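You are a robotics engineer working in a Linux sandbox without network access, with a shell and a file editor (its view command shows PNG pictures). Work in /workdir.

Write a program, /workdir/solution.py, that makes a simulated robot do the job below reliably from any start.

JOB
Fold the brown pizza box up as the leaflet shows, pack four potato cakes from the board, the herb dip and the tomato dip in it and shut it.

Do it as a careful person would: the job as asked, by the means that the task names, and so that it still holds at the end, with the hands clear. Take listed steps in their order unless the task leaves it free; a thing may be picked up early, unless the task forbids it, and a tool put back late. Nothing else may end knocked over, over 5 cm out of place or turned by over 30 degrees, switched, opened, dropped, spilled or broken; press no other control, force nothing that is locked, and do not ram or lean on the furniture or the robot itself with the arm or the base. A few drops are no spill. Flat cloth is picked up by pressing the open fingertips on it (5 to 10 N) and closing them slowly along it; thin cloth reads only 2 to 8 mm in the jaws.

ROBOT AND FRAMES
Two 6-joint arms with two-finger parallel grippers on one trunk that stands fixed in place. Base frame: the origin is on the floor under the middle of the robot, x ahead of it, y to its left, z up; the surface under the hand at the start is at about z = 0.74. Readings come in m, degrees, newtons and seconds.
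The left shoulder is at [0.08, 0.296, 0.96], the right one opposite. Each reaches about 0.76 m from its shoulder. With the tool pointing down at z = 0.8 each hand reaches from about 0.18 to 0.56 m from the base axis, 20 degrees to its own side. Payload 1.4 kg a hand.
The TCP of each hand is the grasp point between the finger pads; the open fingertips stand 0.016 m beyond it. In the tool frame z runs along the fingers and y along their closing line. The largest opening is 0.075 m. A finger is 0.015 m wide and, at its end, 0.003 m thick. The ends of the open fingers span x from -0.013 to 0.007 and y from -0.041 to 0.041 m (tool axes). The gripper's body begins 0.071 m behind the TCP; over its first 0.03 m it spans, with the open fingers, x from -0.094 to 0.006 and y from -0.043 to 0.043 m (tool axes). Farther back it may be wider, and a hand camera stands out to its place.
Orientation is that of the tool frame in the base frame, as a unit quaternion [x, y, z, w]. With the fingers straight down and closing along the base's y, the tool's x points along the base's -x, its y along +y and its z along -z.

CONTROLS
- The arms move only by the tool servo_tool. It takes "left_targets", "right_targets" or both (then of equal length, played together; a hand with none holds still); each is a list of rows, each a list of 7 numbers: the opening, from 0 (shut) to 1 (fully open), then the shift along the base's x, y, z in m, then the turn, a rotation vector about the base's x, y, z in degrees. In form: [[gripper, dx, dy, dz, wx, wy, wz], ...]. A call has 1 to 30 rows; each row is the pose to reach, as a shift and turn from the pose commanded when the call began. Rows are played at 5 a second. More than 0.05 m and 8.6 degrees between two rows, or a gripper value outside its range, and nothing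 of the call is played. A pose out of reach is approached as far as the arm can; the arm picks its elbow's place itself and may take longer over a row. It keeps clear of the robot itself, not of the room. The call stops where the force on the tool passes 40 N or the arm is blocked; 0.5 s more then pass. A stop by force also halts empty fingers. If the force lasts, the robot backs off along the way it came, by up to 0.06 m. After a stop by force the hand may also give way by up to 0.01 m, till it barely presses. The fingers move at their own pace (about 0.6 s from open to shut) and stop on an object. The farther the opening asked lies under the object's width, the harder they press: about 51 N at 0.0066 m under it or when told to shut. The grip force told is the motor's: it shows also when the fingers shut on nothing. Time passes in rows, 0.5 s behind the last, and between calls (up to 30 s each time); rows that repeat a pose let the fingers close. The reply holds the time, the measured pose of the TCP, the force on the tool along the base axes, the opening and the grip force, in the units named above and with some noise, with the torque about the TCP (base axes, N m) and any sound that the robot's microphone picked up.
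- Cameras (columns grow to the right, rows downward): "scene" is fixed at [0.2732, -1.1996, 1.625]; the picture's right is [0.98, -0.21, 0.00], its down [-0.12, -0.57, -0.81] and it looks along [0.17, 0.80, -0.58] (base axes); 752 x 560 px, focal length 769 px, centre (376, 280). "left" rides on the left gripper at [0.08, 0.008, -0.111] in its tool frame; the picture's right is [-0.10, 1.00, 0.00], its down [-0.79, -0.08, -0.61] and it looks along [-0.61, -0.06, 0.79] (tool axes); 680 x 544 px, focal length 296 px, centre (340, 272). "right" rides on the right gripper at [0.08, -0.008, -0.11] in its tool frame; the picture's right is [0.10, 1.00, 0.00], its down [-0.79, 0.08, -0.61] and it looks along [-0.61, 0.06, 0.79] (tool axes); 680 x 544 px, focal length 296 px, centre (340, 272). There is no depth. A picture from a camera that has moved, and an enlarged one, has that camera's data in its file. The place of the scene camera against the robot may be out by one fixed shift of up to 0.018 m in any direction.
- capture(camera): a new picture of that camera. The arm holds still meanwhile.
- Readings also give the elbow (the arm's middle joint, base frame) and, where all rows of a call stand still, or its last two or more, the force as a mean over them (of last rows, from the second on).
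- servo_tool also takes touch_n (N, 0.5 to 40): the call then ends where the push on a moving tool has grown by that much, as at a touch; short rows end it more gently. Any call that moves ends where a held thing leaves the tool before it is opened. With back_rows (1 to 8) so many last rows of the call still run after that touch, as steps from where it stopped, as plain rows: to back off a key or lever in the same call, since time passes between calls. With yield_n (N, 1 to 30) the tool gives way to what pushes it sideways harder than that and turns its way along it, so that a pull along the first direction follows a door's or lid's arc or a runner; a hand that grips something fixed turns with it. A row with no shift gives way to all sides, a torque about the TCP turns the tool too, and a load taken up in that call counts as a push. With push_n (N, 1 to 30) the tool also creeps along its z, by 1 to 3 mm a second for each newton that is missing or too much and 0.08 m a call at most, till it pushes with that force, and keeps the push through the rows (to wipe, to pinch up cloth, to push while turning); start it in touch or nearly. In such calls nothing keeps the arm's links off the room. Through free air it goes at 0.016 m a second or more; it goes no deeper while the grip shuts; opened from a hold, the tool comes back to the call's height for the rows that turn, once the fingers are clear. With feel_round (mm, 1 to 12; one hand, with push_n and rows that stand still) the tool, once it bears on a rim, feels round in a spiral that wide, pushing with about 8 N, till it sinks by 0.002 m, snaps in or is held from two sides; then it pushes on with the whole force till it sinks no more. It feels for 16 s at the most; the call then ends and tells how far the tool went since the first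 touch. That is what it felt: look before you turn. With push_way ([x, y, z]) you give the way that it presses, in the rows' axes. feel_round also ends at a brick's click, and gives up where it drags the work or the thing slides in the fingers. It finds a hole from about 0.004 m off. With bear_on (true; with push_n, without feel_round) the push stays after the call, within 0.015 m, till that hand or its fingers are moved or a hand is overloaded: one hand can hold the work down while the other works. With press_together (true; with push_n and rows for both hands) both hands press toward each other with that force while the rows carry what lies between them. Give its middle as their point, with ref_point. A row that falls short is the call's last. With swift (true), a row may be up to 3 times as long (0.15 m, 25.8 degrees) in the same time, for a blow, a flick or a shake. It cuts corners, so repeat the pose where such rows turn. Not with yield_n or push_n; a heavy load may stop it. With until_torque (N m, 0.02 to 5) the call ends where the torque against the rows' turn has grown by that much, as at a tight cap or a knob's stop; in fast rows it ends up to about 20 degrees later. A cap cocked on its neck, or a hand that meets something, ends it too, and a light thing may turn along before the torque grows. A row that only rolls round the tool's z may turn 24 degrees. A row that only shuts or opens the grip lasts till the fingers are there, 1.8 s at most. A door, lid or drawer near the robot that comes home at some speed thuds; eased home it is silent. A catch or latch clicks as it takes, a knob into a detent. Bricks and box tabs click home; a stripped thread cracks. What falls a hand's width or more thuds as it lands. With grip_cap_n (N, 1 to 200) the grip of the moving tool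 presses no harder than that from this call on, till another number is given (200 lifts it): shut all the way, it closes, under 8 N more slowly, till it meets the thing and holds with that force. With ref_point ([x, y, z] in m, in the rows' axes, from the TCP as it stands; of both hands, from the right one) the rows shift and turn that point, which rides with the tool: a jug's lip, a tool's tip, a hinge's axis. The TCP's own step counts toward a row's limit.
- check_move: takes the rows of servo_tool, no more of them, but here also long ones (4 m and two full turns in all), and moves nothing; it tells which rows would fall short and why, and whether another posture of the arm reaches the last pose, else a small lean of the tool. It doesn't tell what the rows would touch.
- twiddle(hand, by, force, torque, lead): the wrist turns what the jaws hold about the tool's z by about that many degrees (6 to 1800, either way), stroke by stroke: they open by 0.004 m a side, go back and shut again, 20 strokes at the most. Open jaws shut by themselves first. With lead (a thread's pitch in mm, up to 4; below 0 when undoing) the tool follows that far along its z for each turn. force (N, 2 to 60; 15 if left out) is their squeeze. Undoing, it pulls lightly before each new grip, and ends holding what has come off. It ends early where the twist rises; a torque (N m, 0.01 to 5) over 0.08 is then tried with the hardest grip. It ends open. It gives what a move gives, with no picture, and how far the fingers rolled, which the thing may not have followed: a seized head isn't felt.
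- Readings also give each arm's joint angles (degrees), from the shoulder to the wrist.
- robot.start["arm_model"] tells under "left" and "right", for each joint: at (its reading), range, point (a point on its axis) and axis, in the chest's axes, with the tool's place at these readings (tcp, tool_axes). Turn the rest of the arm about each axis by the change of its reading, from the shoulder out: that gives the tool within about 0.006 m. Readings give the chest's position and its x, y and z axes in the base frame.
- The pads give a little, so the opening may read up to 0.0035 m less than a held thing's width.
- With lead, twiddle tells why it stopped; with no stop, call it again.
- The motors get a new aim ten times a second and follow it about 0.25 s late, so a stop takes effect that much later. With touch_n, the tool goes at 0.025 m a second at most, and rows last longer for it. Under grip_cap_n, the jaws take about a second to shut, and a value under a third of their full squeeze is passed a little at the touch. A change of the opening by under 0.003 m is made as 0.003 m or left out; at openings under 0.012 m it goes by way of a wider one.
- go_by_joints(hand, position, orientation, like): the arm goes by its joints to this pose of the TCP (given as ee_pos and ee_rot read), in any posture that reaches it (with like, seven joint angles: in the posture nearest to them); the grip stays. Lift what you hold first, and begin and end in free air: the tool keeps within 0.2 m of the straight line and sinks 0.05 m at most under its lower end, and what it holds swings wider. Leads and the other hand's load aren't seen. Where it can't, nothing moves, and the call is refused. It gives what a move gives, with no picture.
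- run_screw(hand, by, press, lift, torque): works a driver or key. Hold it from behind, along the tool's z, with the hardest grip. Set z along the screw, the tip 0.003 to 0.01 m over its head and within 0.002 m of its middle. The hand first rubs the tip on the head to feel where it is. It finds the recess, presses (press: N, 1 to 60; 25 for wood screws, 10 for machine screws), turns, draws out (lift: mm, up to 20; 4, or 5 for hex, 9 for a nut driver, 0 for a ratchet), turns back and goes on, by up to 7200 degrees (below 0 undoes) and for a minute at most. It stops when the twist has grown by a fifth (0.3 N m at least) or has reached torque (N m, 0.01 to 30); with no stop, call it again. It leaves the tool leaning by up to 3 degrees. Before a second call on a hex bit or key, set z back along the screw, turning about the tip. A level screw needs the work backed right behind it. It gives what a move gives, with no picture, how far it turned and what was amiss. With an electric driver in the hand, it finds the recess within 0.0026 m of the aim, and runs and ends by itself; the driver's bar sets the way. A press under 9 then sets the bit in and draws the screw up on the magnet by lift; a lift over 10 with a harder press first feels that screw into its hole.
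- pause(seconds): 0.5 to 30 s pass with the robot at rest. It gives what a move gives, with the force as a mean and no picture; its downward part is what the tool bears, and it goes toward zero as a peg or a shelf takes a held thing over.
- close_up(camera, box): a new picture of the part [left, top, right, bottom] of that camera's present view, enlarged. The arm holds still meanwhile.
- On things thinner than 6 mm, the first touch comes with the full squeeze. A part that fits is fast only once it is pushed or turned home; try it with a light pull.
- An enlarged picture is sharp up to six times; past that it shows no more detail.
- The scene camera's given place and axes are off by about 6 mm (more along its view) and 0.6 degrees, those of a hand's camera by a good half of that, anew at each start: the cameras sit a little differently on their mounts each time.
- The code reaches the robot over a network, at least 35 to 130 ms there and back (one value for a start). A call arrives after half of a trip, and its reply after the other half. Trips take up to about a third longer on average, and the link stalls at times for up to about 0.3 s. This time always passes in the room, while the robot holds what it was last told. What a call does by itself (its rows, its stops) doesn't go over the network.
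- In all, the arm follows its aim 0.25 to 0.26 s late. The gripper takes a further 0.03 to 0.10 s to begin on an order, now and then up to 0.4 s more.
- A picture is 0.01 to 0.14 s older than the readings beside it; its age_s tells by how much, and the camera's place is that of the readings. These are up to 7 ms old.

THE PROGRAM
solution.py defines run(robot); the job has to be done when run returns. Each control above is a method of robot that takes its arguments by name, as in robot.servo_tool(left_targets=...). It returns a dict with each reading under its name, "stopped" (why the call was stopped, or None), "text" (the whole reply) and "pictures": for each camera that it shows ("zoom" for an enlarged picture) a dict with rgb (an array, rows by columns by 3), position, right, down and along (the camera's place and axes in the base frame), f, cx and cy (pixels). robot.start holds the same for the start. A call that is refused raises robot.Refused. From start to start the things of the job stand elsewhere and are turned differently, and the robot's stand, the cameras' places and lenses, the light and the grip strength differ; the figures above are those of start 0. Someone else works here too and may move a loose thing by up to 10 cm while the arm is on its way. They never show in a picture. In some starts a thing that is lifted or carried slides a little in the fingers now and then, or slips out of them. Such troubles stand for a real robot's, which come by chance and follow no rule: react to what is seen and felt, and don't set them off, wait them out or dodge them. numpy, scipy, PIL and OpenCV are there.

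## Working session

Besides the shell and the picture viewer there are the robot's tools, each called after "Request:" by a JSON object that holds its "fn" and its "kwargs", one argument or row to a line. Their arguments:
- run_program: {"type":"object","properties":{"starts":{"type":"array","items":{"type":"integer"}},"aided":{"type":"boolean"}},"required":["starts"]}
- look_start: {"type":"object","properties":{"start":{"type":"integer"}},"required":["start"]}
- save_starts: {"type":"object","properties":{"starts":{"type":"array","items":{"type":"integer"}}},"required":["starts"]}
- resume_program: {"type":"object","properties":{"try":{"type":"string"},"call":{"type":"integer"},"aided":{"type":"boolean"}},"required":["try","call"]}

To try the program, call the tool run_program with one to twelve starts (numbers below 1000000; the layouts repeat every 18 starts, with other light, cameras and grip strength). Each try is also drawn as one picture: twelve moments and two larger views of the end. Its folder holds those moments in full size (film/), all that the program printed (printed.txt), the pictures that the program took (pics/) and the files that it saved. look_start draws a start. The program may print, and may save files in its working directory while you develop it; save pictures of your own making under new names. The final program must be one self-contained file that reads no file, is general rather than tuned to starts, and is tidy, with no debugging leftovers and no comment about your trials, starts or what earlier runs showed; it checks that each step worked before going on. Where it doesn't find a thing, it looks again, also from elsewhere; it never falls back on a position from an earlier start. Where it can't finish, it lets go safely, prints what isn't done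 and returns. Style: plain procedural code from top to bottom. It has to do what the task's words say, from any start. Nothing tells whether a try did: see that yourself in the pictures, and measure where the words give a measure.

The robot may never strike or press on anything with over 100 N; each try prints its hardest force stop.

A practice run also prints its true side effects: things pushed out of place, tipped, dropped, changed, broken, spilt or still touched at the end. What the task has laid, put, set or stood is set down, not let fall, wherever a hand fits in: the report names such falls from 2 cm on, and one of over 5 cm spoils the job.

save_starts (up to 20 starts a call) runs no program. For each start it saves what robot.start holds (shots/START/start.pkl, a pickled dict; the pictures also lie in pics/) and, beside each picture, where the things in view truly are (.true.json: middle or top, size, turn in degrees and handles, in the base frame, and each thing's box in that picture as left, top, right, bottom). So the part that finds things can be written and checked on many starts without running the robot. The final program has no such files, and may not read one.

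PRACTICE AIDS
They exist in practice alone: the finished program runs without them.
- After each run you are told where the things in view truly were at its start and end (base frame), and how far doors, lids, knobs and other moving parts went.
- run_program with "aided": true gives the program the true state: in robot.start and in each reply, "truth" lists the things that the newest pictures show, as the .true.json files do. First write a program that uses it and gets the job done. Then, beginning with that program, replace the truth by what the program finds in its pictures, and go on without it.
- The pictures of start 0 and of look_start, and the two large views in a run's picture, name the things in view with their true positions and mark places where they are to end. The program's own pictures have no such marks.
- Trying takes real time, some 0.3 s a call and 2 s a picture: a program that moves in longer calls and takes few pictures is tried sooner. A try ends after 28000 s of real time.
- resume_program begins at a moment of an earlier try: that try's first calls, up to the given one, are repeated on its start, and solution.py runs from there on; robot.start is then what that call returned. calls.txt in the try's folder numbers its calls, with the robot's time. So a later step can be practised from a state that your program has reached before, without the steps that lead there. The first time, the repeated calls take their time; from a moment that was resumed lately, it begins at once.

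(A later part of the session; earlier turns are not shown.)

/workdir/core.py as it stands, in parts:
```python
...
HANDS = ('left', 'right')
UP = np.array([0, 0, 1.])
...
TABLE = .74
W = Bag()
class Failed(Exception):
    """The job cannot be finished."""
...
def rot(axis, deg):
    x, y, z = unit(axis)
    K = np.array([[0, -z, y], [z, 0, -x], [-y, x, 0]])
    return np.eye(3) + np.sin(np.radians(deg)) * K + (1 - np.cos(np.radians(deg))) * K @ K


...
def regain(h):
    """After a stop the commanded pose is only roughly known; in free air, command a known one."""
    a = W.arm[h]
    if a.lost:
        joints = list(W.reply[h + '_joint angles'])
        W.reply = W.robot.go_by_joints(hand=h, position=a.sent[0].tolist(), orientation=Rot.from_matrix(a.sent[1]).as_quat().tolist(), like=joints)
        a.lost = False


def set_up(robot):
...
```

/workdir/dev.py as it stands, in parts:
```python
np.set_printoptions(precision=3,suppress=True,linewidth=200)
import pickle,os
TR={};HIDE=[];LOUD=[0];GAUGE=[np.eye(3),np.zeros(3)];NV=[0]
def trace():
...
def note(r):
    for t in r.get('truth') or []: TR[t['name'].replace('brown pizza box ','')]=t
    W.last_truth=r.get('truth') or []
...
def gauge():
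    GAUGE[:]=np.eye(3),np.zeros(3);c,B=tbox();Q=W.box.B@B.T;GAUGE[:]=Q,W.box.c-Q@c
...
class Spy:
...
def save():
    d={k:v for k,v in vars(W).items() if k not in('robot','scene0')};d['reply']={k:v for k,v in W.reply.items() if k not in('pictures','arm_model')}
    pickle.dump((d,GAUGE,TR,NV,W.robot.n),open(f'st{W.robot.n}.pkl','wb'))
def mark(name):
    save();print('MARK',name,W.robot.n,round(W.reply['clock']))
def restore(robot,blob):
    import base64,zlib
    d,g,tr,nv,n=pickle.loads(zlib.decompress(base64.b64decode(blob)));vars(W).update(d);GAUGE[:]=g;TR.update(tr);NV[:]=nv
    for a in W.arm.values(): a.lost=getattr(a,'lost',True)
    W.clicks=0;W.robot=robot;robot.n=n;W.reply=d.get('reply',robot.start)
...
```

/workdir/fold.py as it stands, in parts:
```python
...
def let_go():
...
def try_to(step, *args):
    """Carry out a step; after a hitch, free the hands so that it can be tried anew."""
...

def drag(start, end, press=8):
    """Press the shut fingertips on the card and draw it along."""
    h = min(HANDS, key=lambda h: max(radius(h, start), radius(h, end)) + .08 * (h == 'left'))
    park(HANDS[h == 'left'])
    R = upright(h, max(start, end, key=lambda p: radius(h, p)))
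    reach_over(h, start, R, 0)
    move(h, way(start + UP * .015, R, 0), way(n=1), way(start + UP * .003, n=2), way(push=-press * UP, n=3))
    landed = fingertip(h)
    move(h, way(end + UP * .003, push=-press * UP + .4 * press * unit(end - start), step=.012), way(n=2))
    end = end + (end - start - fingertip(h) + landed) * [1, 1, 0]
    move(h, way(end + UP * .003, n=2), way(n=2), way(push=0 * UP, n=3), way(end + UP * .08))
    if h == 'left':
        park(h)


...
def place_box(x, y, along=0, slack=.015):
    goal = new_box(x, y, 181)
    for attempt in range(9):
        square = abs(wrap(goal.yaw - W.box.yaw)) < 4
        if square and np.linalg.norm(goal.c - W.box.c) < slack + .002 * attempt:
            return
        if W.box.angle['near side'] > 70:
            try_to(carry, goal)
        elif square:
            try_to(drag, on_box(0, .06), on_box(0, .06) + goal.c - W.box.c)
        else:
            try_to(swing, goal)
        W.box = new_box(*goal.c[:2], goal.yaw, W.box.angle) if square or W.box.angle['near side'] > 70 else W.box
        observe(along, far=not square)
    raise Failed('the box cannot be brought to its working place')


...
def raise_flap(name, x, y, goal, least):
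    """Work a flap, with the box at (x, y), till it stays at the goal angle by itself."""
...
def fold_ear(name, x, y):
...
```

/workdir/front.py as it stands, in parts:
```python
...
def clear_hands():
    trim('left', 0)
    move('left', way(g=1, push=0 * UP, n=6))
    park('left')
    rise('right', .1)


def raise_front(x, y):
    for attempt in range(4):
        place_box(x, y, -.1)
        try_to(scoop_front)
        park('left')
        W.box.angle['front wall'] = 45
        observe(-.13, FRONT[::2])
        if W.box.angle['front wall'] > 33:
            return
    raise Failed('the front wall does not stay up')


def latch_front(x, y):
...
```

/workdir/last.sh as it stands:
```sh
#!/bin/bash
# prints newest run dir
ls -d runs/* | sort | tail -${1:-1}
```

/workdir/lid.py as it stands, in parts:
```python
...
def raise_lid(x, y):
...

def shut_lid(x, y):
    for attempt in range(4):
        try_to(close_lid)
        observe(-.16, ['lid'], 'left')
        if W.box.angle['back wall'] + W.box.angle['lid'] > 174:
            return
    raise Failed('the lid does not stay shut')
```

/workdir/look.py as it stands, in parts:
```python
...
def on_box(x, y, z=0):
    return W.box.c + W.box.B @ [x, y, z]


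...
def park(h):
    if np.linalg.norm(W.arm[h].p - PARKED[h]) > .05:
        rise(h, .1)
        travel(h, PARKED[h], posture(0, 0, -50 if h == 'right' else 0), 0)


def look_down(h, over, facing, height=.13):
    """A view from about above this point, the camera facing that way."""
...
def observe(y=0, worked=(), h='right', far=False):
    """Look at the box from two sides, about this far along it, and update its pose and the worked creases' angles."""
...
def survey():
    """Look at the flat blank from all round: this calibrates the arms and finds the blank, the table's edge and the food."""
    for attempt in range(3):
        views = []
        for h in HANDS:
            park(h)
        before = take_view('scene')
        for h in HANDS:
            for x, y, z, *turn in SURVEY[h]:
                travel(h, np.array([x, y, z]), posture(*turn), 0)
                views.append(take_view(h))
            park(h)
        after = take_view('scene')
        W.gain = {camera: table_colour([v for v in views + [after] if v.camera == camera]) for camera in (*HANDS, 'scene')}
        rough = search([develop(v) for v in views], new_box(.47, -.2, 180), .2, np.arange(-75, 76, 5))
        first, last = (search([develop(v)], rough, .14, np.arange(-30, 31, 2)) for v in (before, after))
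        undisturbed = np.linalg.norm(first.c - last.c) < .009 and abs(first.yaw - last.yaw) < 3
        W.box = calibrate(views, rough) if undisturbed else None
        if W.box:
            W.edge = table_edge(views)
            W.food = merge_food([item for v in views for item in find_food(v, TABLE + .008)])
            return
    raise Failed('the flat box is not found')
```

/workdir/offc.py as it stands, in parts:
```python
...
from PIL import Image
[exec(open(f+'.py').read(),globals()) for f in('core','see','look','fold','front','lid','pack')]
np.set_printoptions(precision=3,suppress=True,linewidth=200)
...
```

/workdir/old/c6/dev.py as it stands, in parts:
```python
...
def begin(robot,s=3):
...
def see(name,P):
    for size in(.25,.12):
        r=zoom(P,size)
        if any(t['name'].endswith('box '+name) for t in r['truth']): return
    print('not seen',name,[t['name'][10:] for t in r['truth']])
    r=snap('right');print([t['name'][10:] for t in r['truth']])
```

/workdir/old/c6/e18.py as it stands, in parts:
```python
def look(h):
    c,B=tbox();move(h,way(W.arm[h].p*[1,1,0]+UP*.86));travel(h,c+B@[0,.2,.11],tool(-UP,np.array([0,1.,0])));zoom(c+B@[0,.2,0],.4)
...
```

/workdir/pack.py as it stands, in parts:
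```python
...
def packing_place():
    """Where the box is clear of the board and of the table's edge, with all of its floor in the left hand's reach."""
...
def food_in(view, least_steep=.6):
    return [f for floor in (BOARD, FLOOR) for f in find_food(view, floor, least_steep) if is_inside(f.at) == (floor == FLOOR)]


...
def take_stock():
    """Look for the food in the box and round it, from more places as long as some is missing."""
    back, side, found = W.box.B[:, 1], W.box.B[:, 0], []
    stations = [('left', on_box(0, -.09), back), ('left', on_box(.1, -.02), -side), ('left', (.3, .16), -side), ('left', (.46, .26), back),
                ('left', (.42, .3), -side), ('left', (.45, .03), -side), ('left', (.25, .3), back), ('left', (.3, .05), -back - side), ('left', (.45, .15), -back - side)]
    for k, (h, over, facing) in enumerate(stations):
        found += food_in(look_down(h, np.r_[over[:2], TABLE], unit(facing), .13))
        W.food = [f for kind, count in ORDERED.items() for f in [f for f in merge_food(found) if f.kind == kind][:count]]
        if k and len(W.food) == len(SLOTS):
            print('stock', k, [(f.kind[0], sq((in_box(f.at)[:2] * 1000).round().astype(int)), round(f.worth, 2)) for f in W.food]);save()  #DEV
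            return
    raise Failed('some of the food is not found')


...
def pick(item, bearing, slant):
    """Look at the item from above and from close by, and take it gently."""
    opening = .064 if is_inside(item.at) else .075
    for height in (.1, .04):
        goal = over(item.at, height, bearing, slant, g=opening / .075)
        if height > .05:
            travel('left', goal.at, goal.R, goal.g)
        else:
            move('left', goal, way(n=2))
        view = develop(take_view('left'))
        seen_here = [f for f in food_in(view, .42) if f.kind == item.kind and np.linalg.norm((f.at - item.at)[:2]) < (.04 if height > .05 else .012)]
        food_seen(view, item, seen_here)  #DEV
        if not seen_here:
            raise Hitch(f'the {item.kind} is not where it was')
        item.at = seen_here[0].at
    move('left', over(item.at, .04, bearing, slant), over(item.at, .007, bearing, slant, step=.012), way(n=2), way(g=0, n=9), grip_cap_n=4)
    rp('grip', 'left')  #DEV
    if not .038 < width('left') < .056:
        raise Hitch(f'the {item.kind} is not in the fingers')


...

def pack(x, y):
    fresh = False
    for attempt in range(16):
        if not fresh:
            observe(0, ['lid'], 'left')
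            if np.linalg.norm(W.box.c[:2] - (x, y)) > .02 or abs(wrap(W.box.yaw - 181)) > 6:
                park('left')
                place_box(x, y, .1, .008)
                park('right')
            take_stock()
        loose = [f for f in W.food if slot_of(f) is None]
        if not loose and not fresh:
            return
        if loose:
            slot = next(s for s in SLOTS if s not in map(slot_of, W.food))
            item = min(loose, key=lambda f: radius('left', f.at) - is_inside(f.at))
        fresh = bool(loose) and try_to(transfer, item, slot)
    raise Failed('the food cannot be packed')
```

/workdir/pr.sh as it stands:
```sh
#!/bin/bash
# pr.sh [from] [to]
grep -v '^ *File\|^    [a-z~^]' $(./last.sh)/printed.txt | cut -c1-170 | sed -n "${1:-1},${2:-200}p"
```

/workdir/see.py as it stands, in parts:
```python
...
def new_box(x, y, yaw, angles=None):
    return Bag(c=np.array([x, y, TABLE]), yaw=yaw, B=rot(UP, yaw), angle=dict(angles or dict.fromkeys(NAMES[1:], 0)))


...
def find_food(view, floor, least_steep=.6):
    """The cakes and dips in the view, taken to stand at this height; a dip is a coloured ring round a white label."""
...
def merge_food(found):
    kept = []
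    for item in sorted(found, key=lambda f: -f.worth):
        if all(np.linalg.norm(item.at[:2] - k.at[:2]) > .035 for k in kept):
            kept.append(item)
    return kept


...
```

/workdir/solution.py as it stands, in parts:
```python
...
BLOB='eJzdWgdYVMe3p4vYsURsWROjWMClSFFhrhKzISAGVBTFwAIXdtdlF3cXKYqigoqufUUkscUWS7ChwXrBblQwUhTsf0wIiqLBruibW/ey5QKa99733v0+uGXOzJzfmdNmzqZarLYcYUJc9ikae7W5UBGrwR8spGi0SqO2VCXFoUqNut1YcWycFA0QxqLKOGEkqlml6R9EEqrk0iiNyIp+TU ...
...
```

View /workdir/runs/088_start0/film.png

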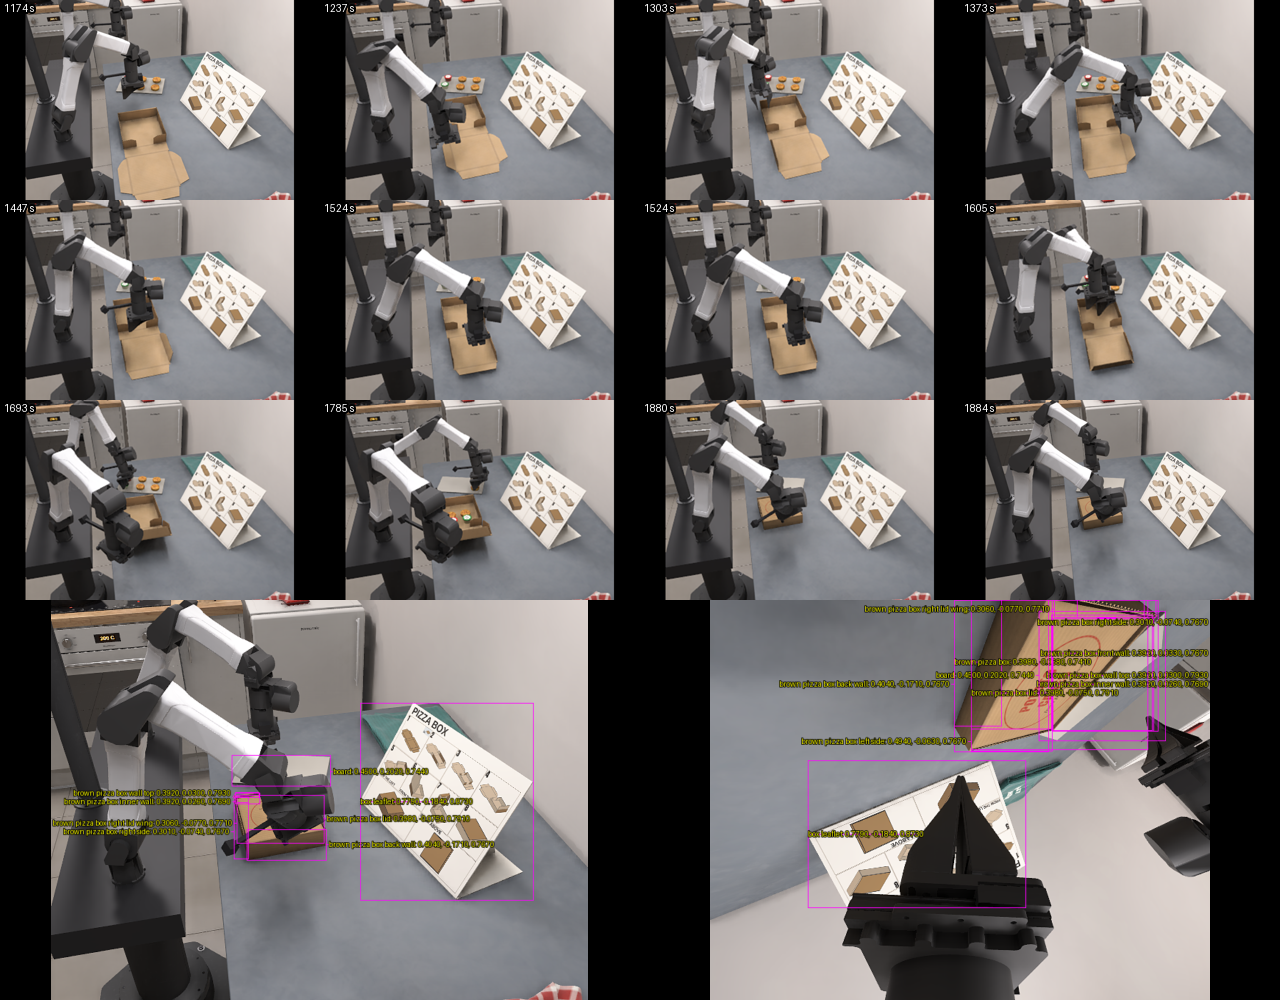

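```bash
cd /workdir && ./pr.sh 1 30
```

```text
0.39 -0.085
1597 see1137 @391,-85,181 d2,1,-0.5 504/533 | rlw=93
1613   pinch r 96,225,18 94,225,18 z 0,-27,-96 w2 g31 F 0,0,3 rlw=90
1617   pulled r 95,165,108 93,165,108 z 0,42,-91 w2 g31 F 4,4,-4 l=-4 rlw=90
1633   sweep r 2,270,90 2,270,90 z -25,-82,-51 w0 g0 F -3,6,-2 l=4 lf=70 rlw=90
1636   sweep r -1,162,100 -1,162,100 z -26,-84,-48 w0 g0 F -3,5,-1 llw=93 l=10 rlw=90
1639   sweep r 0,96,93 0,96,93 z -24,-83,-50 w0 g0 F -3,5,-1 bw=90 l=10
1647   sweep r 2,418,159 2,418,159 z -40,-34,-85 w0 g0 F 0,0,-3 lf=70
1655 see1169 @391,-87,181 d2,0,-0.5 448/500 bw=32 l=-1 | lf=70
MARK lid 1171 1660
1665 see1177 @390,-88,181 d1,-1,-0.7 432/495 bw=32 l=-1 | 
stock 3 [('c', '-74,-331', np.float64(0.96)), ('c', '-49,-249', np.float64(0.87)), ('c', '-157,-300', np.float64(0.84)), ('c', '-130,-219', np.float64(0.83)), ('h', '38,-
  food 1192 herb dip box 40,-279 err -1,2 worth 0.80
  food 1195 herb dip box 40,-280 err -1,2 worth 0.67
1693   grip l 45,-258,13 28,-299,13 z -29,12,-95 w45 g5 F 0,1,3 
1698 see1200 @389,-88,181 d0,-1,-0.8 89/94 | 
1700   down l -11,60,12 -54,47,13 z -10,31,-95 w45 g4 F 6,-8,1 
  food 1205 herb dip box -35,53 err 2,-2 worth 0.79
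  food 1208 tomato dip box 11,-360 err 0,1 worth 0.82
  food 1211 tomato dip box 11,-360 err -1,1 worth 0.75
1716   grip l 11,-338,13 6,-382,13 z -20,2,-98 w45 g3 F 0,1,3 
1721 see1216 @389,-88,181 d0,-2,-0.7 55/58 | 
1724   down l 60,60,12 17,47,12 z -6,20,-98 w45 g4 F 5,-10,1 
  food 1221 tomato dip box 37,55 err 1,0 worth 0.82
  food 1224 cake box -49,-249 err 1,0 worth 0.87
  food 1227 cake box -48,-249 err 1,0 worth 0.78
1740   grip l -42,-228,14 -58,-268,14 z -19,7,-98 w43 g3 F 0,0,4 
1744 see1232 @389,-87,181 d0,-1,-0.8 99/106 | 
1746   down l -13,8,12 -54,-5,12 z -7,20,-98 w43 g2 F 6,-9,0 
  food 1237 cake box -35,2 err 2,-1 worth 0.84
```

```bash
cd /workdir && cat > main.py <<'E'


# ---------------------------------------------------------------- the job

def clear_of_food(y, distance):
    """This y for the box's middle, or one that keeps it so far from all the food."""
    return min([y] + [f.at[1] - distance for f in W.food])


def x_for(name):
    """Where the box's middle has to be for this crease to lie on the table and in easy reach."""
    return max(.385, W.edge + .06) if 'far' in name else max(.405, W.edge + .1)


def fold_sides():
    """Stand the sides up. The inner wall is given a slight lift first, for the fingers to get under it later."""
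    y = clear_of_food(-.28, .305)
    raise_flap('inner wall', x_for('inner wall'), y, 22, 18)
    for name in ('near side', 'far side'):
        raise_flap(name, x_for(name), y, 80.5, 74)


def fold_ears():
    for name in ('far front ear', 'far back ear', 'near front ear', 'near back ear'):
        fold_ear(name, x_for(name), clear_of_food(-.28, .305))


def fold_front():
    x = max(.39, W.edge + .065)
    raise_front(x, clear_of_food(-.28, .305))
    latch_front(x, clear_of_food(-.2, .22))


def fold_lid():
    """Turn the wings and the flap in while the table still backs the lid, then raise the back wall."""
    y = clear_of_food(-.09, .178)
    for name, goal, least in (('near wing', 89, 85), ('far wing', 89, 85), ('flap', 48, 40)):
        raise_flap(name, x_for(name), y, goal, least)
    mark('wings')  #DEV
    raise_lid(*W.packing_place)


def look_round():
    survey()
    gauge()  #DEV
    take_stock()
    W.packing_place = packing_place()


STEPS = [('finding the box and the food', look_round), ('folding the sides up', fold_sides), ('folding the ears in', fold_ears),
         ('folding the front wall', fold_front), ('folding the lid', fold_lid), ('packing', pack), ('shutting the box', shut_lid)]


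def run(robot):
    set_up(robot)
    done = 0
    done = begin(robot)  #DEV
    try:
        for name, step in STEPS[done:]:
            if not any(try_to(step) for attempt in range(3)):
                raise Failed('the arms are hindered')
            done += 1
            W.done = done;mark(name)  #DEV
        print('The box is folded, packed and shut.')
    except (Failed, robot.Refused) as reason:
        say('FAILED', reason)  #DEV
        print(f'Not done: {", ".join(name for name, step in STEPS[done:])} ({reason}).')
    let_go()
    for h in HANDS:
        try_to(park, h)
E
python - <<'E'
import re
p=open('pack.py').read()
old=p[p.index("    back, side, found ="):p.index("        W.food = [f for kind")]
new='''    found = []
    stations = [(on_box(0, -.09), -90), (on_box(.1, -.02), 0), ((.3, .16), 0), ((.46, .26), -90), ((.42, .3), 0), ((.45, .03), 0), ((.25, .3), -90), ((.3, .05), 45), ((.45, .15), 45)]
    for k, (over, facing) in enumerate(stations):
        found += food_in(look_down('left', np.r_[over[:2], TABLE], rot(UP, facing)[:, 0]))
'''
p=p.replace(old,new).replace("grip_cap_n=4)","grip_cap_n=3.5)").replace("def pack(x, y):\n    fresh = False","def pack():\n    (x, y), fresh = W.packing_place, False").replace("round(f.worth, 2)","int(f.worth*100)")
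open('pack.py','w').write(p)
l=open('look.py').read()
l=l.replace("            W.food = merge_food([item for v in views for item in find_food(v, TABLE + .008)])\n","").replace("finds the blank, the table's edge and the food","finds the blank and the table's edge")
open('look.py','w').write(l)
d=open('lid.py').read().replace("def shut_lid(x, y):","def shut_lid():");open('lid.py','w').write(d)
c=open('core.py').read()
c=c.replace('''        joints = list(W.reply[h + '_joint angles'])
        W.reply = W.robot.go_by_joints(hand=h, position=a.sent[0].tolist(), orientation=Rot.from_matrix(a.sent[1]).as_quat().tolist(), like=joints)
        a.lost = False
''','''        joints, a.lost = list(W.reply[h + '_joint angles']), False
        with suppress(W.robot.Refused):
            W.reply = W.robot.go_by_joints(hand=h, position=a.sent[0].tolist(), orientation=Rot.from_matrix(a.sent[1]).as_quat().tolist(), like=joints)
''');open('core.py','w').write(c)
f=open('fold.py').read()
f=f.replace("def drag(start, end, press=8):\n    \"\"\"Press the shut fingertips on the card and draw it along.\"\"\"","def drag(start, end, press=8):\n    \"\"\"Press the shut fingertips on the card and draw it along.\"\"\"")
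f=f.replace("    goal = new_box(x, y, 181)\n","    goal = new_box(x, y, 181)\n    park('left')\n")
f=f.replace('''    for attempt in range(3):
        place_box(x, y)
        try_to(bend_ear, name)
        W.box.angle[name] = 86
        observe(.11 if 'back' in name else -.11, [name])
        if W.box.angle[name] > 70:
            return
    raise Failed(f'the {name} does not stay in')''','''    for attempt in range(4):
        if W.box.angle[name] > 70:
            return
        place_box(x, y)
        try_to(bend_ear, name)
        W.box.angle[name] = 86
        observe(.11 if 'back' in name else -.11, [name])
    raise Failed(f'the {name} does not stay in')''')
open('fold.py','w').write(f)
p=open('pack.py').read().replace("                park('left')\n                place_box","                place_box");open('pack.py','w').write(p)
d=open('dev.py').read()
d=d.replace("import pickle,os\n","import pickle,os,builtins\ndef print(*a): builtins.print(*a,file=open('log.txt','a'))\ndef say(*a): builtins.print(*a);print(*a)\n")
d+='''def begin(robot):
    if 'BLOB' in globals(): restore(robot,BLOB)
    else: note(robot.start)
    return getattr(W,'done',0)
'''
d=d.replace("save();print('MARK',name,W.robot.n,round(W.reply['clock']))","save();print('MARK',name,W.robot.n,round(W.reply['clock']));builtins.print(name.split()[-1],W.robot.n,end='; ')")
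open('dev.py','w').write(d)
E
cat > mk.sh <<'E'
#!/bin/bash
# mk.sh driver.py [state.pkl]
cat core.py see.py look.py fold.py front.py lid.py pack.py main.py dev.py "$1" > solution.py
if [ -n "$2" ]; then python -c "
import zlib,base64;print('BLOB=%r'%base64.b64encode(zlib.compress(open('$2','rb').read())).decode())" >> solution.py; fi
cat >> solution.py <<'Y'
_run=run
def run(robot):
    try: _run(Spy(robot))
    except Failed as e: say('FAILED',e)
Y
python -c "import ast;ast.parse(open('solution.py').read())"
E
cat > pr.sh <<'E'
#!/bin/bash
# pr.sh run-prefix [from] [to]
cut -c1-${W:-150} runs/$1*/log.txt | sed -n "${2:-1},${3:-200}p"
E
echo "LOUD[0]=0" > e0.py; sed -i "s/'lid','pack')/'lid','pack','main')/" offc.py; ./mk.sh e0.py
```

```text
(no output)
```

Request:
{"fn": "run_program", "kwargs": {
  "starts": [1,9,11],
  "aided": true
}}

```text
start 1: the program ran to its end; ended at 1169 s after 806 calls; force stops 0; side effects: none; picture: runs/089_start1/film.png
truly, at the start (base frame, m): brown pizza box middle [0.497, -0.201, 0.741], turned -149.0 degrees; potato cake middle [0.464, 0.222, 0.758], turned 80.0 degrees; brown pizza box inside top [0.498, -0.203, 0.743], turned -149.0 degrees; potato cake middle [0.45, 0.137, 0.758], turned 150.0 degrees; potato cake middle [0.537, 0.12, 0.758], turned -70.0 degrees; potato cake middle [0.549, 0.205, 0.758], turned -140.0 degrees; herb dip middle [0.639, 0.19, 0.761], turned -100.0 degrees; tomato dip middle [0.623, 0.105, 0.761], turned -100.0 degrees; brown pizza box right front ear middle [0.327, -0.155, 0.741], turned to -0.0 degrees (shut 90.0, open 0.0); brown pizza box wall top middle [0.416, -0.068, 0.741], turned to -0.0 degrees (shut 90.0, open 0.0); brown pizza box inner wall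 middle [0.401, -0.043, 0.741], turned to 0.0 degrees (shut 90.0, open 0.0); brown pizza box front wall middle [0.431, -0.092, 0.741], turned to -0.0 degrees (shut 90.0, open 0.0); brown pizza box right side middle [0.393, -0.264, 0.741], turned to 0.0 degrees (shut 90.0, open 0.0); brown pizza box left front ear middle [0.535, -0.029, 0.741], turned to -0.0 degrees (shut 90.0, open 0.0); board middle [0.545, 0.163, 0.744], turned -100.0 degrees; brown pizza box right back ear middle [0.458, -0.373, 0.741], turned to 0.0 degrees (shut 90.0, open 0.0)
truly, at the end (base frame, m): brown pizza box middle [0.394, -0.282, 0.742], turned -179.0 degrees; potato cake middle [0.464, 0.222, 0.758], turned 80.0 degrees; brown pizza box inside top [0.394, -0.283, 0.743], turned -179.0 degrees; potato cake middle [0.45, 0.137, 0.758], turned 150.0 degrees; potato cake middle [0.537, 0.12, 0.758], turned -70.0 degrees; potato cake middle [0.549, 0.205, 0.758], turned -140.0 degrees; herb dip middle [0.639, 0.19, 0.761], turned -100.0 degrees; tomato dip middle [0.623, 0.105, 0.761], turned -100.0 degrees; brown pizza box right lid wing middle [0.285, -0.536, 0.742], turned to 0.4 degrees (shut 90.0, open 0.0); brown pizza box right back ear middle [0.29, -0.41, 0.765], turned to 0.1 degrees (shut 90.0, open 0.0); brown pizza box lid middle [0.397, -0.531, 0.741], turned to 0.0 degrees (shut 90.0, open 0.0); brown pizza box lid flap middle [0.398, -0.648, 0.742], turned to 0.0 degrees (shut 90.0, open 0.0); brown pizza box back wall middle [0.396, -0.409, 0.742], turned to -0.0 degrees (shut 90.0, open 0.0); brown pizza box right side middle [0.288, -0.283, 0.765], turned to 68.0 degrees (shut 90.0, open 0.0); brown pizza box left lid wing middle [0.509, -0.533, 0.742], turned to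 0.8 degrees (shut 90.0, open 0.0); brown pizza box left back ear middle [0.504, -0.407, 0.764], turned to -3.1 degrees (shut 90.0, open 0.0)
truly, parts that move: brown pizza box right front ear turns from 90 (shut) to 0 (open) degrees: -0 at the start, -0.5 to 0.1 on the way, -0.4 at the end; brown pizza box wall top turns from 90 (shut) to 0 (open) degrees: -0 at the start, -0 to 22.3 on the way, 7 at the end; brown pizza box inner wall turns from 90 (shut) to 0 (open) degrees: 0 at the start, -1.1 to 48.5 on the way, 18.7 at the end; brown pizza box front wall turns from 90 (shut) to 0 (open) degrees: -0 at the start, -0.9 to 0.9 on the way, 0.3 at the end; brown pizza box right side turns from 90 (shut) to 0 (open) degrees: 0 at the start, 0 to 123.5 on the way, 68 at the end; brown pizza box left front ear turns from 90 (shut) to 0 (open) degrees: -0 at the start, -8.3 to 0.3 on the way, -3.1 at the end; brown pizza box right back ear turns from 90 (shut) to 0 (open) degrees: 0 at the start, 0 to 0.1 on the way, 0.1 at the end; brown pizza box left side turns from 90 (shut) to 0 (open) degrees: 0 at the start, 0 to 138.3 on the way, 66.8 at the end
food 82; up 736; FAILED the box is not seen in the shape it should have

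start 9: the program ran to its end; ended at 1923 s after 1247 calls; force stops 1, the hardest at 40 N; side effects: none; picture: runs/089_start9/film.png
truly, at the start (base frame, m): brown pizza box middle [0.489, -0.259, 0.741], turned 173.0 degrees; potato cake middle [0.404, 0.014, 0.758], turned 162.0 degrees; brown pizza box inside top [0.489, -0.261, 0.743], turned 173.0 degrees; potato cake middle [0.492, 0.016, 0.758], turned -58.0 degrees; potato cake middle [0.399, 0.1, 0.758], turned 92.0 degrees; potato cake middle [0.486, 0.101, 0.758], turned -128.0 degrees; herb dip middle [0.577, 0.105, 0.761], turned -88.0 degrees; tomato dip middle [0.58, 0.019, 0.761], turned -88.0 degrees; brown pizza box right side middle [0.368, -0.244, 0.741], turned to 0.0 degrees (shut 90.0, open 0.0); brown pizza box right front ear middle [0.384, -0.118, 0.741], turned to -0.0 degrees (shut 90.0, open 0.0); brown pizza box front wall middle [0.505, -0.133, 0.741], turned to -0.0 degrees (shut 90.0, open 0.0); brown pizza box right back ear middle [0.352, -0.37, 0.741], turned to 0.0 degrees (shut 90.0, open 0.0); brown pizza box wall top middle [0.509, -0.104, 0.741], turned to -0.0 degrees (shut 90.0, open 0.0); brown pizza box inner wall middle [0.512, -0.076, 0.741], turned to 0.0 degrees (shut 90.0, open 0.0); brown pizza box back wall middle [0.473, -0.386, 0.741], turned to -0.0 degrees (shut 90.0, open 0.0); brown pizza box left side middle [0.61, -0.275, 0.741], turned to 0.0 degrees (shut 90.0, open 0.0)
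truly, at the end (base frame, m): brown pizza box middle [0.331, -0.156, 0.741], turned 180.0 degrees; potato cake middle [0.365, -0.207, 0.753], turned 53.0 degrees; brown pizza box inside top [0.331, -0.157, 0.743], turned 180.0 degrees; potato cake middle [0.294, -0.207, 0.753], turned 129.0 degrees; potato cake middle [0.363, -0.151, 0.753], turned -177.0 degrees; potato cake middle [0.29, -0.158, 0.753], turned -97.0 degrees; herb dip middle [0.353, -0.096, 0.763], turned -173.0 degrees; tomato dip middle [0.58, 0.019, 0.761], turned -88.0 degrees; brown pizza box lid flap middle [0.329, -0.469, 0.889], turned to 50.6 degrees (shut 90.0, open 0.0); brown pizza box right lid wing middle [0.238, -0.375, 0.837], turned to 91.1 degrees (shut 90.0, open 0.0); brown pizza box lid middle [0.33, -0.383, 0.818], turned to -0.8 degrees (shut 90.0, open 0.0); brown pizza box left lid wing middle [0.42, -0.377, 0.837], turned to 95.1 degrees (shut 90.0, open 0.0); brown pizza box back wall middle [0.331, -0.279, 0.755], turned to 31.8 degrees (shut 90.0, open 0.0); brown pizza box right back ear middle [0.263, -0.254, 0.767], turned to 89.1 degrees (shut 90.0, open 0.0); brown pizza box left back ear middle [0.399, -0.255, 0.768], turned to 89.0 degrees (shut 90.0, open 0.0); board middle [0.49, 0.059, 0.744], turned -88.0 degrees
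truly, parts that move: brown pizza box right side turns from 90 (shut) to 0 (open) degrees: 0 at the start, 0 to 143.9 on the way, 90.1 at the end; brown pizza box right front ear turns from 90 (shut) to 0 (open) degrees: -0 at the start, -16.5 to 90 on the way, 89.6 at the end; brown pizza box front wall turns from 90 (shut) to 0 (open) degrees: -0 at the start, -1 to 90.6 on the way, 89.5 at the end; brown pizza box right back ear turns from 90 (shut) to 0 (open) degrees: 0 at the start, -16.8 to 163.8 on the way, 89.1 at the end; brown pizza box wall top turns from 90 (shut) to 0 (open) degrees: -0 at the start, -0 to 82.9 on the way, 80.9 at the end; brown pizza box inner wall turns from 90 (shut) to 0 (open) degrees: 0 at the start, 0 to 122.8 on the way, 98.2 at the end; brown pizza box back wall turns from 90 (shut) to 0 (open) degrees: -0 at the start, -0.5 to 90.5 on the way, 31.8 at the end; brown pizza box left side turns from 90 (shut) to 0 (open) degrees: 0 at the start, 0 to 133.9 on the way, 88.7 at the end
food 82; up 550; in 652; wall 773; wings 1061; lid 1111; FAILED some of the food is not found

start 11: the program ran to its end; ended at 201 s after 141 calls; force stops 0; side effects: cake box front is still touched; cake box left side is still touched; cake box left front ear is still touched; picture: runs/089_start11/film.png
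truly, at the start (base frame, m): brown pizza box middle [0.523, -0.252, 0.741], turned 150.0 degrees; potato cake middle [0.617, 0.015, 0.758], turned -104.0 degrees; brown pizza box inside top [0.522, -0.254, 0.743], turned 150.0 degrees; potato cake middle [0.551, 0.121, 0.758], turned 106.0 degrees; potato cake middle [0.636, 0.099, 0.758], turned -34.0 degrees; potato cake middle [0.533, 0.037, 0.758], turned 36.0 degrees; herb dip middle [0.444, 0.058, 0.761], turned 76.0 degrees; tomato dip middle [0.465, 0.142, 0.761], turned 76.0 degrees; brown pizza box right side middle [0.418, -0.191, 0.741], turned to 0.0 degrees (shut 90.0, open 0.0); brown pizza box right front ear middle [0.482, -0.081, 0.741], turned to -0.0 degrees (shut 90.0, open 0.0); brown pizza box right back ear middle [0.354, -0.301, 0.741], turned to 0.0 degrees (shut 90.0, open 0.0); brown pizza box right lid wing middle [0.299, -0.414, 0.741], turned to 0.0 degrees (shut 90.0, open 0.0); board middle [0.54, 0.079, 0.744], turned 76.0 degrees; brown pizza box front wall middle [0.587, -0.142, 0.741], turned to -0.0 degrees (shut 90.0, open 0.0); brown pizza box back wall middle [0.459, -0.362, 0.741], turned to -0.0 degrees (shut 90.0, open 0.0)
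truly, at the end (base frame, m): brown pizza box middle [0.169, -0.222, 0.09], turned -8.0 degrees; potato cake middle [0.617, 0.015, 0.758], turned -104.0 degrees; brown pizza box inside top [0.168, -0.224, 0.089], turned -8.0 degrees; potato cake middle [0.551, 0.121, 0.758], turned 106.0 degrees; potato cake middle [0.636, 0.099, 0.758], turned -34.0 degrees; potato cake middle [0.533, 0.037, 0.758], turned 36.0 degrees; herb dip middle [0.444, 0.058, 0.761], turned 76.0 degrees; tomato dip middle [0.465, 0.142, 0.761], turned 76.0 degrees; board middle [0.54, 0.079, 0.744], turned 76.0 degrees
truly, parts that move: brown pizza box right side turns from 90 (shut) to 0 (open) degrees: 0 at the start, 0 to 0.1 on the way, 0.1 at the end; brown pizza box right front ear turns from 90 (shut) to 0 (open) degrees: -0 at the start, -0 to 0.1 on the way, 0.1 at the end; brown pizza box right back ear turns from 90 (shut) to 0 (open) degrees: 0 at the start, 0 to 0 on the way, -0 at the end; brown pizza box right lid wing turns from 90 (shut) to 0 (open) degrees: 0 at the start, 0 to 0 on the way, -0 at the end; brown pizza box front wall turns from 90 (shut) to 0 (open) degrees: -0 at the start, -0 to -0 on the way, -0 at the end; brown pizza box back wall turns from 90 (shut) to 0 (open) degrees: -0 at the start, -0 to -0 on the way, 0 at the end; brown pizza box lid flap turns from 90 (shut) to 0 (open) degrees: 0 at the start, 0 to 0 on the way, 0 at the end; brown pizza box lid turns from 90 (shut) to 0 (open) degrees: -0 at the start, -0.2 to -0 on the way, -0.2 at the end
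food 79; FAILED the box is not seen in the shape it should have
```

```bash
cd /workdir; ./pr.sh 089_start11; echo; W=135 ./pr.sh 089_start1/ 2>/dev/null; cut -c1-135 runs/089_start1/log.txt
```

```text
cal l [-0.2  1.2 -0.5 -3.8  0.6  1.4] [ 1. -0.  5.] [-0.1 -0.6] [-0.9  0.2  1.1] 14 1.7
cal r [ 0.4  0.7 -0.3 -5.6  0.7 -3.1] [-3.  1.  5.] [ 0.2 -0.5] [2.5 0.4 1.4] 14 1.7
stock 3 [('c', '166,-338', 74), ('c', '139,-257', 61), ('c', '81,-362', 61), ('c', '56,-280', 49), ('h', '227,-229', 75), ('t', '250,-312', 53)]
MARK finding the box and the food 79 103
130 see95 @436,-273,163 d0,0,-0.2 129/129 | 
148 see109 @369,-283,173 d0,0,-0.3 166/167 | 
160 EXTRA ['heard: thud, thud']
171 see123 @221,-431,209 d31,-209,-143.3 0/71 | TILT160 
179 see129 @73,-579,242 d-117,-357,-110.3 0/40 | TILT160 
194 see137 @58,-627,241 d-132,-405,-110.9 6/180 | TILT160 
FAILED the box is not seen in the shape it should have
Not done: folding the sides up, folding the ears in, folding the front wall, folding the lid, packing, shutting the box (the box is not seen in the sh

cal l [-0.6  0.5  0.2  1.5 -0.9 -2.7] [ 5.  1. -2.] [ 0.3 -0.9] [ 2.7 -1.   2.8] 18 2.0
cal r [ 0.7  1.2 -0.1 -1.7  1.2  2.7] [-5. -1.  2.] [ 0.2 -1. ] [ 4.2  3.4 -1.5] 18 2.0
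stock 4 [('c', '-191,-380', 93), ('c', '-255,-322', 77), ('c', '-136,-316', 70), ('c', '-200,-256', 66), ('h', '-323,-263', 77), ('t', 
MARK finding the box and the food 82 105
129 see98 @451,-262,190 d1,1,-0.8 177/191 | 
153 see114 @438,-276,183 d0,0,-0.7 187/189 | 
178 see130 @439,-277,183 d1,1,-0.5 195/200 iw=2 | wt=5
203 see146 @439,-276,183 d0,0,-0.5 202/206 iw=5 | wt=5
229 see162 @439,-278,183 d1,1,-0.5 193/197 iw=16 | iw=10 wt=6
254 see178 @439,-282,183 d1,0,-0.8 193/195 iw=26 | iw=19 wt=6
277 see194 @442,-283,183 d1,-1,-0.8 296/312 ns=15 | iw=19 rs=16 wt=6
301 see210 @450,-282,182 d0,0,-0.2 281/308 ns=29 | iw=19 rs=29 wt=6
316 see224 @432,-279,183 d1,1,-0.7 301/328 | rs=29 wt=6
344 see242 @439,-279,183 d0,1,-0.6 289/312 ns=36 | rs=36 wt=6
368 see258 @444,-280,182 d0,0,-0.3 281/297 ns=64 | iw=19 rs=64 wt=6
HITCH fold_over a move is out of the right hand's reach
386 see274 @437,-284,182 d-15,-4,-0.3 202/375 ns=83 | iw=19 rs=64 wt=6
392 see280 @440,-290,182 d-12,-10,-0.2 236/382 ns=80 | rs=64 wt=6
398 see286 @453,-279,182 d1,1,-0.5 310/324 ns=63 | iw=19 rs=64 wt=6
412 see300 @433,-279,182 d1,1,-0.0 297/316 | rs=63 wt=6
HITCH fold_over a move is out of the right hand's reach
436 see318 @425,-283,183 d-14,-2,-0.8 204/384 ns=83 | rs=64 wt=6
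442 see324 @429,-292,183 d-10,-11,-1.0 239/383 ns=80 | iw=19 rs=64 wt=6
462 see338 @429,-276,181 d-5,-3,0.1 244/313 | rs=64
494 see362 @453,-280,177 d1,0,-0.2 277/299 ns=25 | iw=19 rs=26 wt=6
508 see376 @434,-278,178 d1,2,-0.7 307/328 | rs=26 wt=7
531 see392 @443,-279,177 d1,0,-0.1 284/298 ns=40 | iw=19 rs=40 wt=7
560 see412 @438,-287,178 d-10,-8,-0.4 263/389 ns=81 | rs=68 wt=7
585 see428 @381,-281,181 d-10,-8,-0.5 243/388 | rs=68
615 see446 @376,-271,181 d0,2,-0.1 288/308 fs=15 | ls=14 rs=68
639 see462 @383,-288,181 d-9,-8,-0.2 256/387 | ls=14 rs=68 wt=7
670 see480 @375,-278,181 d0,2,-0.4 291/309 fs=9 | ls=9 rs=68
693 see496 @382,-292,180 d-9,-8,-0.1 249/384 | ls=9 rs=68 wt=7
724 see514 @362,-282,181 d0,3,0.2 278/307 fs=19 | ls=20 rs=67
748 see530 @382,-293,180 d-9,-8,-0.1 234/364 | ls=20 rs=68 wt=7
779 see548 @371,-282,180 d0,2,0.0 289/311 fs=11 | ls=10 rs=68
803 see564 @382,-293,180 d-9,-7,-0.4 245/383 | ls=11 rs=68 wt=7
834 see582 @362,-283,180 d-1,2,-0.2 275/302 fs=25 | ls=28 rs=67
858 see598 @383,-293,180 d-9,-8,-0.1 247/383 | ls=28 rs=68 wt=7
888 see616 @366,-283,180 d-1,2,-0.4 275/303 fs=36 | ls=41 rs=67
912 see632 @384,-291,180 d-9,-6,-0.3 228/376 | ls=40 rs=68
918 see638 @385,-293,180 d-8,-7,-0.6 234/392 | iw=19 ls=40 rs=68 wt=7
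924 see644 @385,-293,180 d-8,-7,-0.4 244/386 | ls=40 rs=68 wt=7
955 see662 @377,-282,180 d-1,2,-0.5 274/299 fs=64 | ls=67 rs=68
975 EXTRA ['stopped in row 30 (right hand): the arm was blocked (hand on something outside); the commanded pose is now the measured one
HITCH fold_over stopped in row 30 (right hand): the arm was blocked (hand on something outside); the commanded pose is now the measured
987 see683 @351,-286,181 d-1,1,0.1 255/292 fs=78 | ls=78 rs=67
1011 see699 @383,-289,180 d-9,-5,0.0 253/373 | ls=78 rs=68
1035 see715 @383,-282,181 d-10,-5,0.1 251/374 | ls=78 rs=68
1055 EXTRA ['stopped in row 30 (right hand): the arm was blocked (hand on something outside); the commanded pose is now the measured on
HITCH fold_over stopped in row 30 (right hand): the arm was blocked (hand on something outside); the commanded pose is now the measured
1066 see736 @360,-279,182 d-1,2,-0.1 255/300 fs=82 | lbe=-3 lfe=-3 ls=83 rs=68
MARK folding the sides up 736 1066
1090 see752 @380,-289,181 d-10,-6,0.1 249/374 | lbe=-3 lfe=-3 ls=83 rs=68
1120 see770 @428,-352,192 d-25,10,-29.7 11/262 ffe=55 | iw=19 lbe=-3 lfe=-3 ls=66 rs=68 wt=7
1127 see776 @454,-362,221 d1,0,-0.4 267/276 ffe=-3 | iw=19 lfe=-3 ls=66 rs=68 wt=7
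1149 see790 @381,-287,181 d-11,-6,-0.7 196/383 | lbe=-3 lfe=-3 ls=67 rs=68
1155 see796 @384,-288,181 d-9,-7,-0.8 208/384 | iw=19 ls=67 rs=68 wt=7
1161 see802 @381,-288,181 d-12,-7,-0.9 198/416 | lbe=-3 lfe=-3 ls=67 rs=68
FAILED the box is not seen in the shape it should have
Not done: folding the ears in, folding the front wall, folding the lid, packing, shutting the box (the box is not seen in the shape it 
```

```bash
cd /workdir && cut -c1-125 runs/089_start9/log.txt | sed 's/ see/ s/; s/ [lr][bf]e=[0-9-]*//g; s/ wt=[0-9]*//' | awk 'NR>2'; ls runs/089_start11/film runs/089_start11/*.jpg
```

```text
stock 4 [('c', '135,-346', 86), ('c', '120,-262', 77), ('c', '50,-361', 71), ('c', '34,-275', 68), ('h', '-40,-375', 71), ('t
MARK finding the box and the food 82 110
132 s98 @462,-281,179 d2,1,0.1 172/175 | 
153 s112 @412,-286,180 d1,-2,0.1 202/208 | 
180 s128 @412,-291,180 d0,-1,0.1 184/195 iw=16 | iw=12
206 s144 @412,-297,180 d1,0,0.7 178/194 iw=32 | iw=26
235 s162 @415,-298,180 d0,0,-0.1 301/325 ns=16 | rs=17
253 s176 @408,-289,180 d1,-1,-0.0 310/331 | rs=17
283 s194 @416,-290,180 d0,0,-0.1 297/321 ns=28 | iw=26 rs=29
314 s212 @422,-291,180 d0,0,-0.0 304/318 ns=37 | iw=26 rs=38
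332 s226 @406,-288,180 d1,0,0.1 300/325 | rs=37
362 s244 @412,-288,180 d0,1,0.1 297/311 ns=65 | iw=26 rs=66
398 s266 @421,-288,181 d1,1,0.5 385/398 ns=80 | iw=26 rs=81
422 s282 @398,-287,181 d0,0,-0.1 350/392 | rs=81
456 s302 @408,-288,181 d1,0,-0.1 364/380 ns=85 | iw=26 rs=84
482 s318 @380,-285,181 d0,1,-0.0 358/390 | rs=84
514 s336 @369,-284,181 d1,1,0.3 313/378 fs=11 | ls=11 rs=84
539 s352 @380,-286,181 d0,1,0.8 354/388 | ls=11 rs=84
555 EXTRA ['stopped in row 11 (right hand): the force on the tool passed its limit at 40 N (the readings are from after the s
HITCH lift_stroke stopped in row 11 (right hand): the force on the tool passed its limit at 40 N (the readings are from after
568 s371 @372,-286,181 d0,1,0.6 327/383 fs=14 | ls=14 rs=84
593 s387 @379,-287,181 d0,1,0.5 354/388 | ls=14 rs=84
625 s405 @361,-286,180 d1,1,0.2 315/375 fs=31 | ls=32 rs=84
651 s421 @379,-286,180 d0,1,0.3 349/388 | ls=32 rs=84
683 s439 @364,-286,180 d1,0,0.8 300/375 fs=46 | ls=48 rs=84
708 s455 @379,-287,181 d0,1,0.6 346/383 | ls=47 rs=84
729 EXTRA ['stopped in row 30 (right hand): the arm was blocked (hand on something outside); the commanded pose is now the me
HITCH fold_over stopped in row 30 (right hand): the arm was blocked (hand on something outside); the commanded pose is now th
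741 s476 @344,-291,181 d1,-1,-0.2 275/309 fs=60 | ls=60 rs=84
766 s492 @379,-286,181 d0,0,0.7 343/381 | ls=60 rs=84
787 EXTRA ['stopped in row 30 (right hand): the arm was blocked (hand on something outside); the commanded pose is now the me
HITCH fold_over stopped in row 30 (right hand): the arm was blocked (hand on something outside); the commanded pose is now th
800 s513 @350,-289,181 d-1,-1,0.3 293/376 fs=74 | ls=76 rs=84
825 s529 @380,-286,181 d0,0,0.5 335/381 | ls=76 rs=84
846 EXTRA ['stopped in row 30 (right hand): the arm was blocked (hand on something outside); the commanded pose is now the me
HITCH fold_over stopped in row 30 (right hand): the arm was blocked (hand on something outside); the commanded pose is now th
859 s550 @354,-289,181 d-1,0,0.2 298/373 fs=81 | ls=82 rs=84
MARK folding the sides up 550 859
885 s566 @379,-287,181 d0,0,0.6 329/381 | ls=82 rs=84
916 s584 @386,-289,184 d1,-1,-0.1 289/316 ffe=90 | iw=25 ls=82 rs=84
942 s600 @390,-287,183 d0,2,0.2 432/441 fbe=85 | ls=82 rs=84
976 s618 @387,-285,181 d0,-1,0.2 258/291 nfe=92 | iw=25 ls=82 rs=84
1000 s634 @401,-286,181 d1,1,0.4 346/386 | ls=82 rs=84
1031 s652 @397,-279,185 d-1,1,0.7 418/421 nbe=83 | ls=82 rs=85
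MARK folding the ears in 652 1031
1083 s697 @399,-281,185 d2,0,-0.1 213/263 fw=36 iw=39 | fw=37 iw=27 ls=82 rs=85
1108 s713 @387,-201,181 d0,1,0.6 273/306 | fw=37 iw=27 ls=82 rs=85
1160 EXTRA ['heard: click, click']
1177 s773 @388,-200,181 d1,5,0.5 322/358 fw=93 | fw=90 iw=98 ls=89 rs=89
MARK folding the front wall 773 1177
1200 s787 @402,-165,181 d-1,0,0.6 362/391 | ls=89 rs=90
1225 s803 @403,-165,181 d-1,1,0.1 343/364 nw=24 | ls=89 rlw=22 rs=90
1250 s819 @405,-164,182 d0,1,-0.0 349/360 nw=36 | ls=89 rlw=35 rs=90
1277 s835 @406,-165,182 d1,-1,0.3 351/380 nw=69 | ls=89 rlw=68 rs=89
1308 s855 @406,-166,183 d-1,-1,0.6 384/407 nw=96 | ls=89 rlw=95 rs=89
1331 s869 @381,-156,181 d-1,2,-0.3 377/399 | ls=89 rlw=95 rs=90
1356 s885 @381,-157,180 d0,-1,0.2 372/407 fw=8 | llw=8 ls=89 rlw=95 rs=90
1384 s901 @374,-153,178 d-1,0,0.3 321/405 fw=22 | llw=22 ls=89 rlw=95 rs=90
1410 s917 @369,-150,176 d0,0,0.1 319/410 fw=30 | llw=36 ls=89 rlw=95 rs=90
1434 s931 @380,-157,181 d-1,0,-0.3 399/424 | llw=36 ls=89 rlw=95 rs=90
1459 s947 @378,-160,181 d0,0,0.3 380/402 fw=69 | llw=69 ls=89 rlw=94 rs=90
1491 s967 @371,-161,181 d0,0,0.7 332/391 fw=96 | llw=95 ls=89 rlw=94 rs=90
1514 s981 @398,-157,181 d-1,1,0.9 278/287 | llw=95 ls=89 rlw=94 rs=90
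1541 s997 @400,-156,181 d-1,-1,0.8 304/314 f=15 | llw=95 ls=89 lf=15 rlw=94 rs=90
1566 s1013 @400,-143,181 d-1,0,-0.2 290/300 f=29 | llw=95 ls=89 lf=30 rlw=94 rs=90
1593 s1029 @400,-156,181 d-1,1,0.9 270/282 | llw=95 ls=89 lf=30 rlw=94 rs=90
1619 s1045 @400,-148,181 d-1,1,-0.1 298/301 f=42 | llw=95 ls=89 lf=43 rlw=94 rs=90
1641 s1061 @400,-150,181 d-1,0,-0.0 307/314 f=50 | llw=95 ls=89 lf=51 rlw=94 rs=90
MARK wings 1061 1641
1666 s1077 @327,-152,181 d1,0,0.5 413/514 | iw=98 ls=89 rlw=94 rs=90
1728 s1109 @326,-152,180 d1,0,-0.3 406/479 bw=31 l=1 | fw=90 iw=98 ls=89 lf=51 rs=90
MARK folding the lid 1111 1732
1738 s1117 @325,-153,180 d0,-1,-0.4 415/484 bw=31 l=1 | bw=32 fw=90 iw=98 ls=89 lf=51 rs=90
stock 4 [('c', '-63,-257', 87), ('c', '-68,-172', 77), ('c', '-150,-264', 72), ('c', '-156,-175', 68), ('h', '-241,-267', 73)
1776 s1143 @324,-154,179 d-1,-2,-0.7 85/90 | bw=32 iw=98 ls=89 lf=51 rs=90
1798 s1159 @324,-237,180 d0,-85,-0.3 47/102 | bw=32 iw=98 ls=89 lf=51 rs=90
1822 s1175 @324,-151,180 d0,1,-0.6 89/92 | fw=90 iw=98 ls=89 lf=51 rs=90
1844 s1191 @325,-152,180 d1,1,-0.1 58/58 | bw=32 fw=90 iw=98 ls=89 lf=51 rs=90
1868 s1207 @326,-152,180 d1,0,-0.5 139/163 | fw=90 iw=98 ls=89 lf=51 rs=90
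  food 1212 herb dip box -244,-264 err -3,86 NONE
HITCH transfer the herb dip is not in its place
1882 s1218 @325,-153,180 d0,-1,-0.4 375/451 bw=30 l=2 | bw=32 fw=90 iw=98 ls=89 lf=51 rs=90
FAILED some of the food is not found
Not done: packing, shutting the box (some of the food is not found).
runs/089_start11/see109.jpg
runs/089_start11/see123.jpg
runs/089_start11/see129.jpg
runs/089_start11/see137.jpg
runs/089_start11/see95.jpg

runs/089_start11/film:
00_0s.png
01_6s.png
02_28s.png
03_40s.png
04_61s.png
05_74s.png
06_92s.png
07_108s.png
08_130s.png
09_148s.png
10_179s.png
11_201s.png
```

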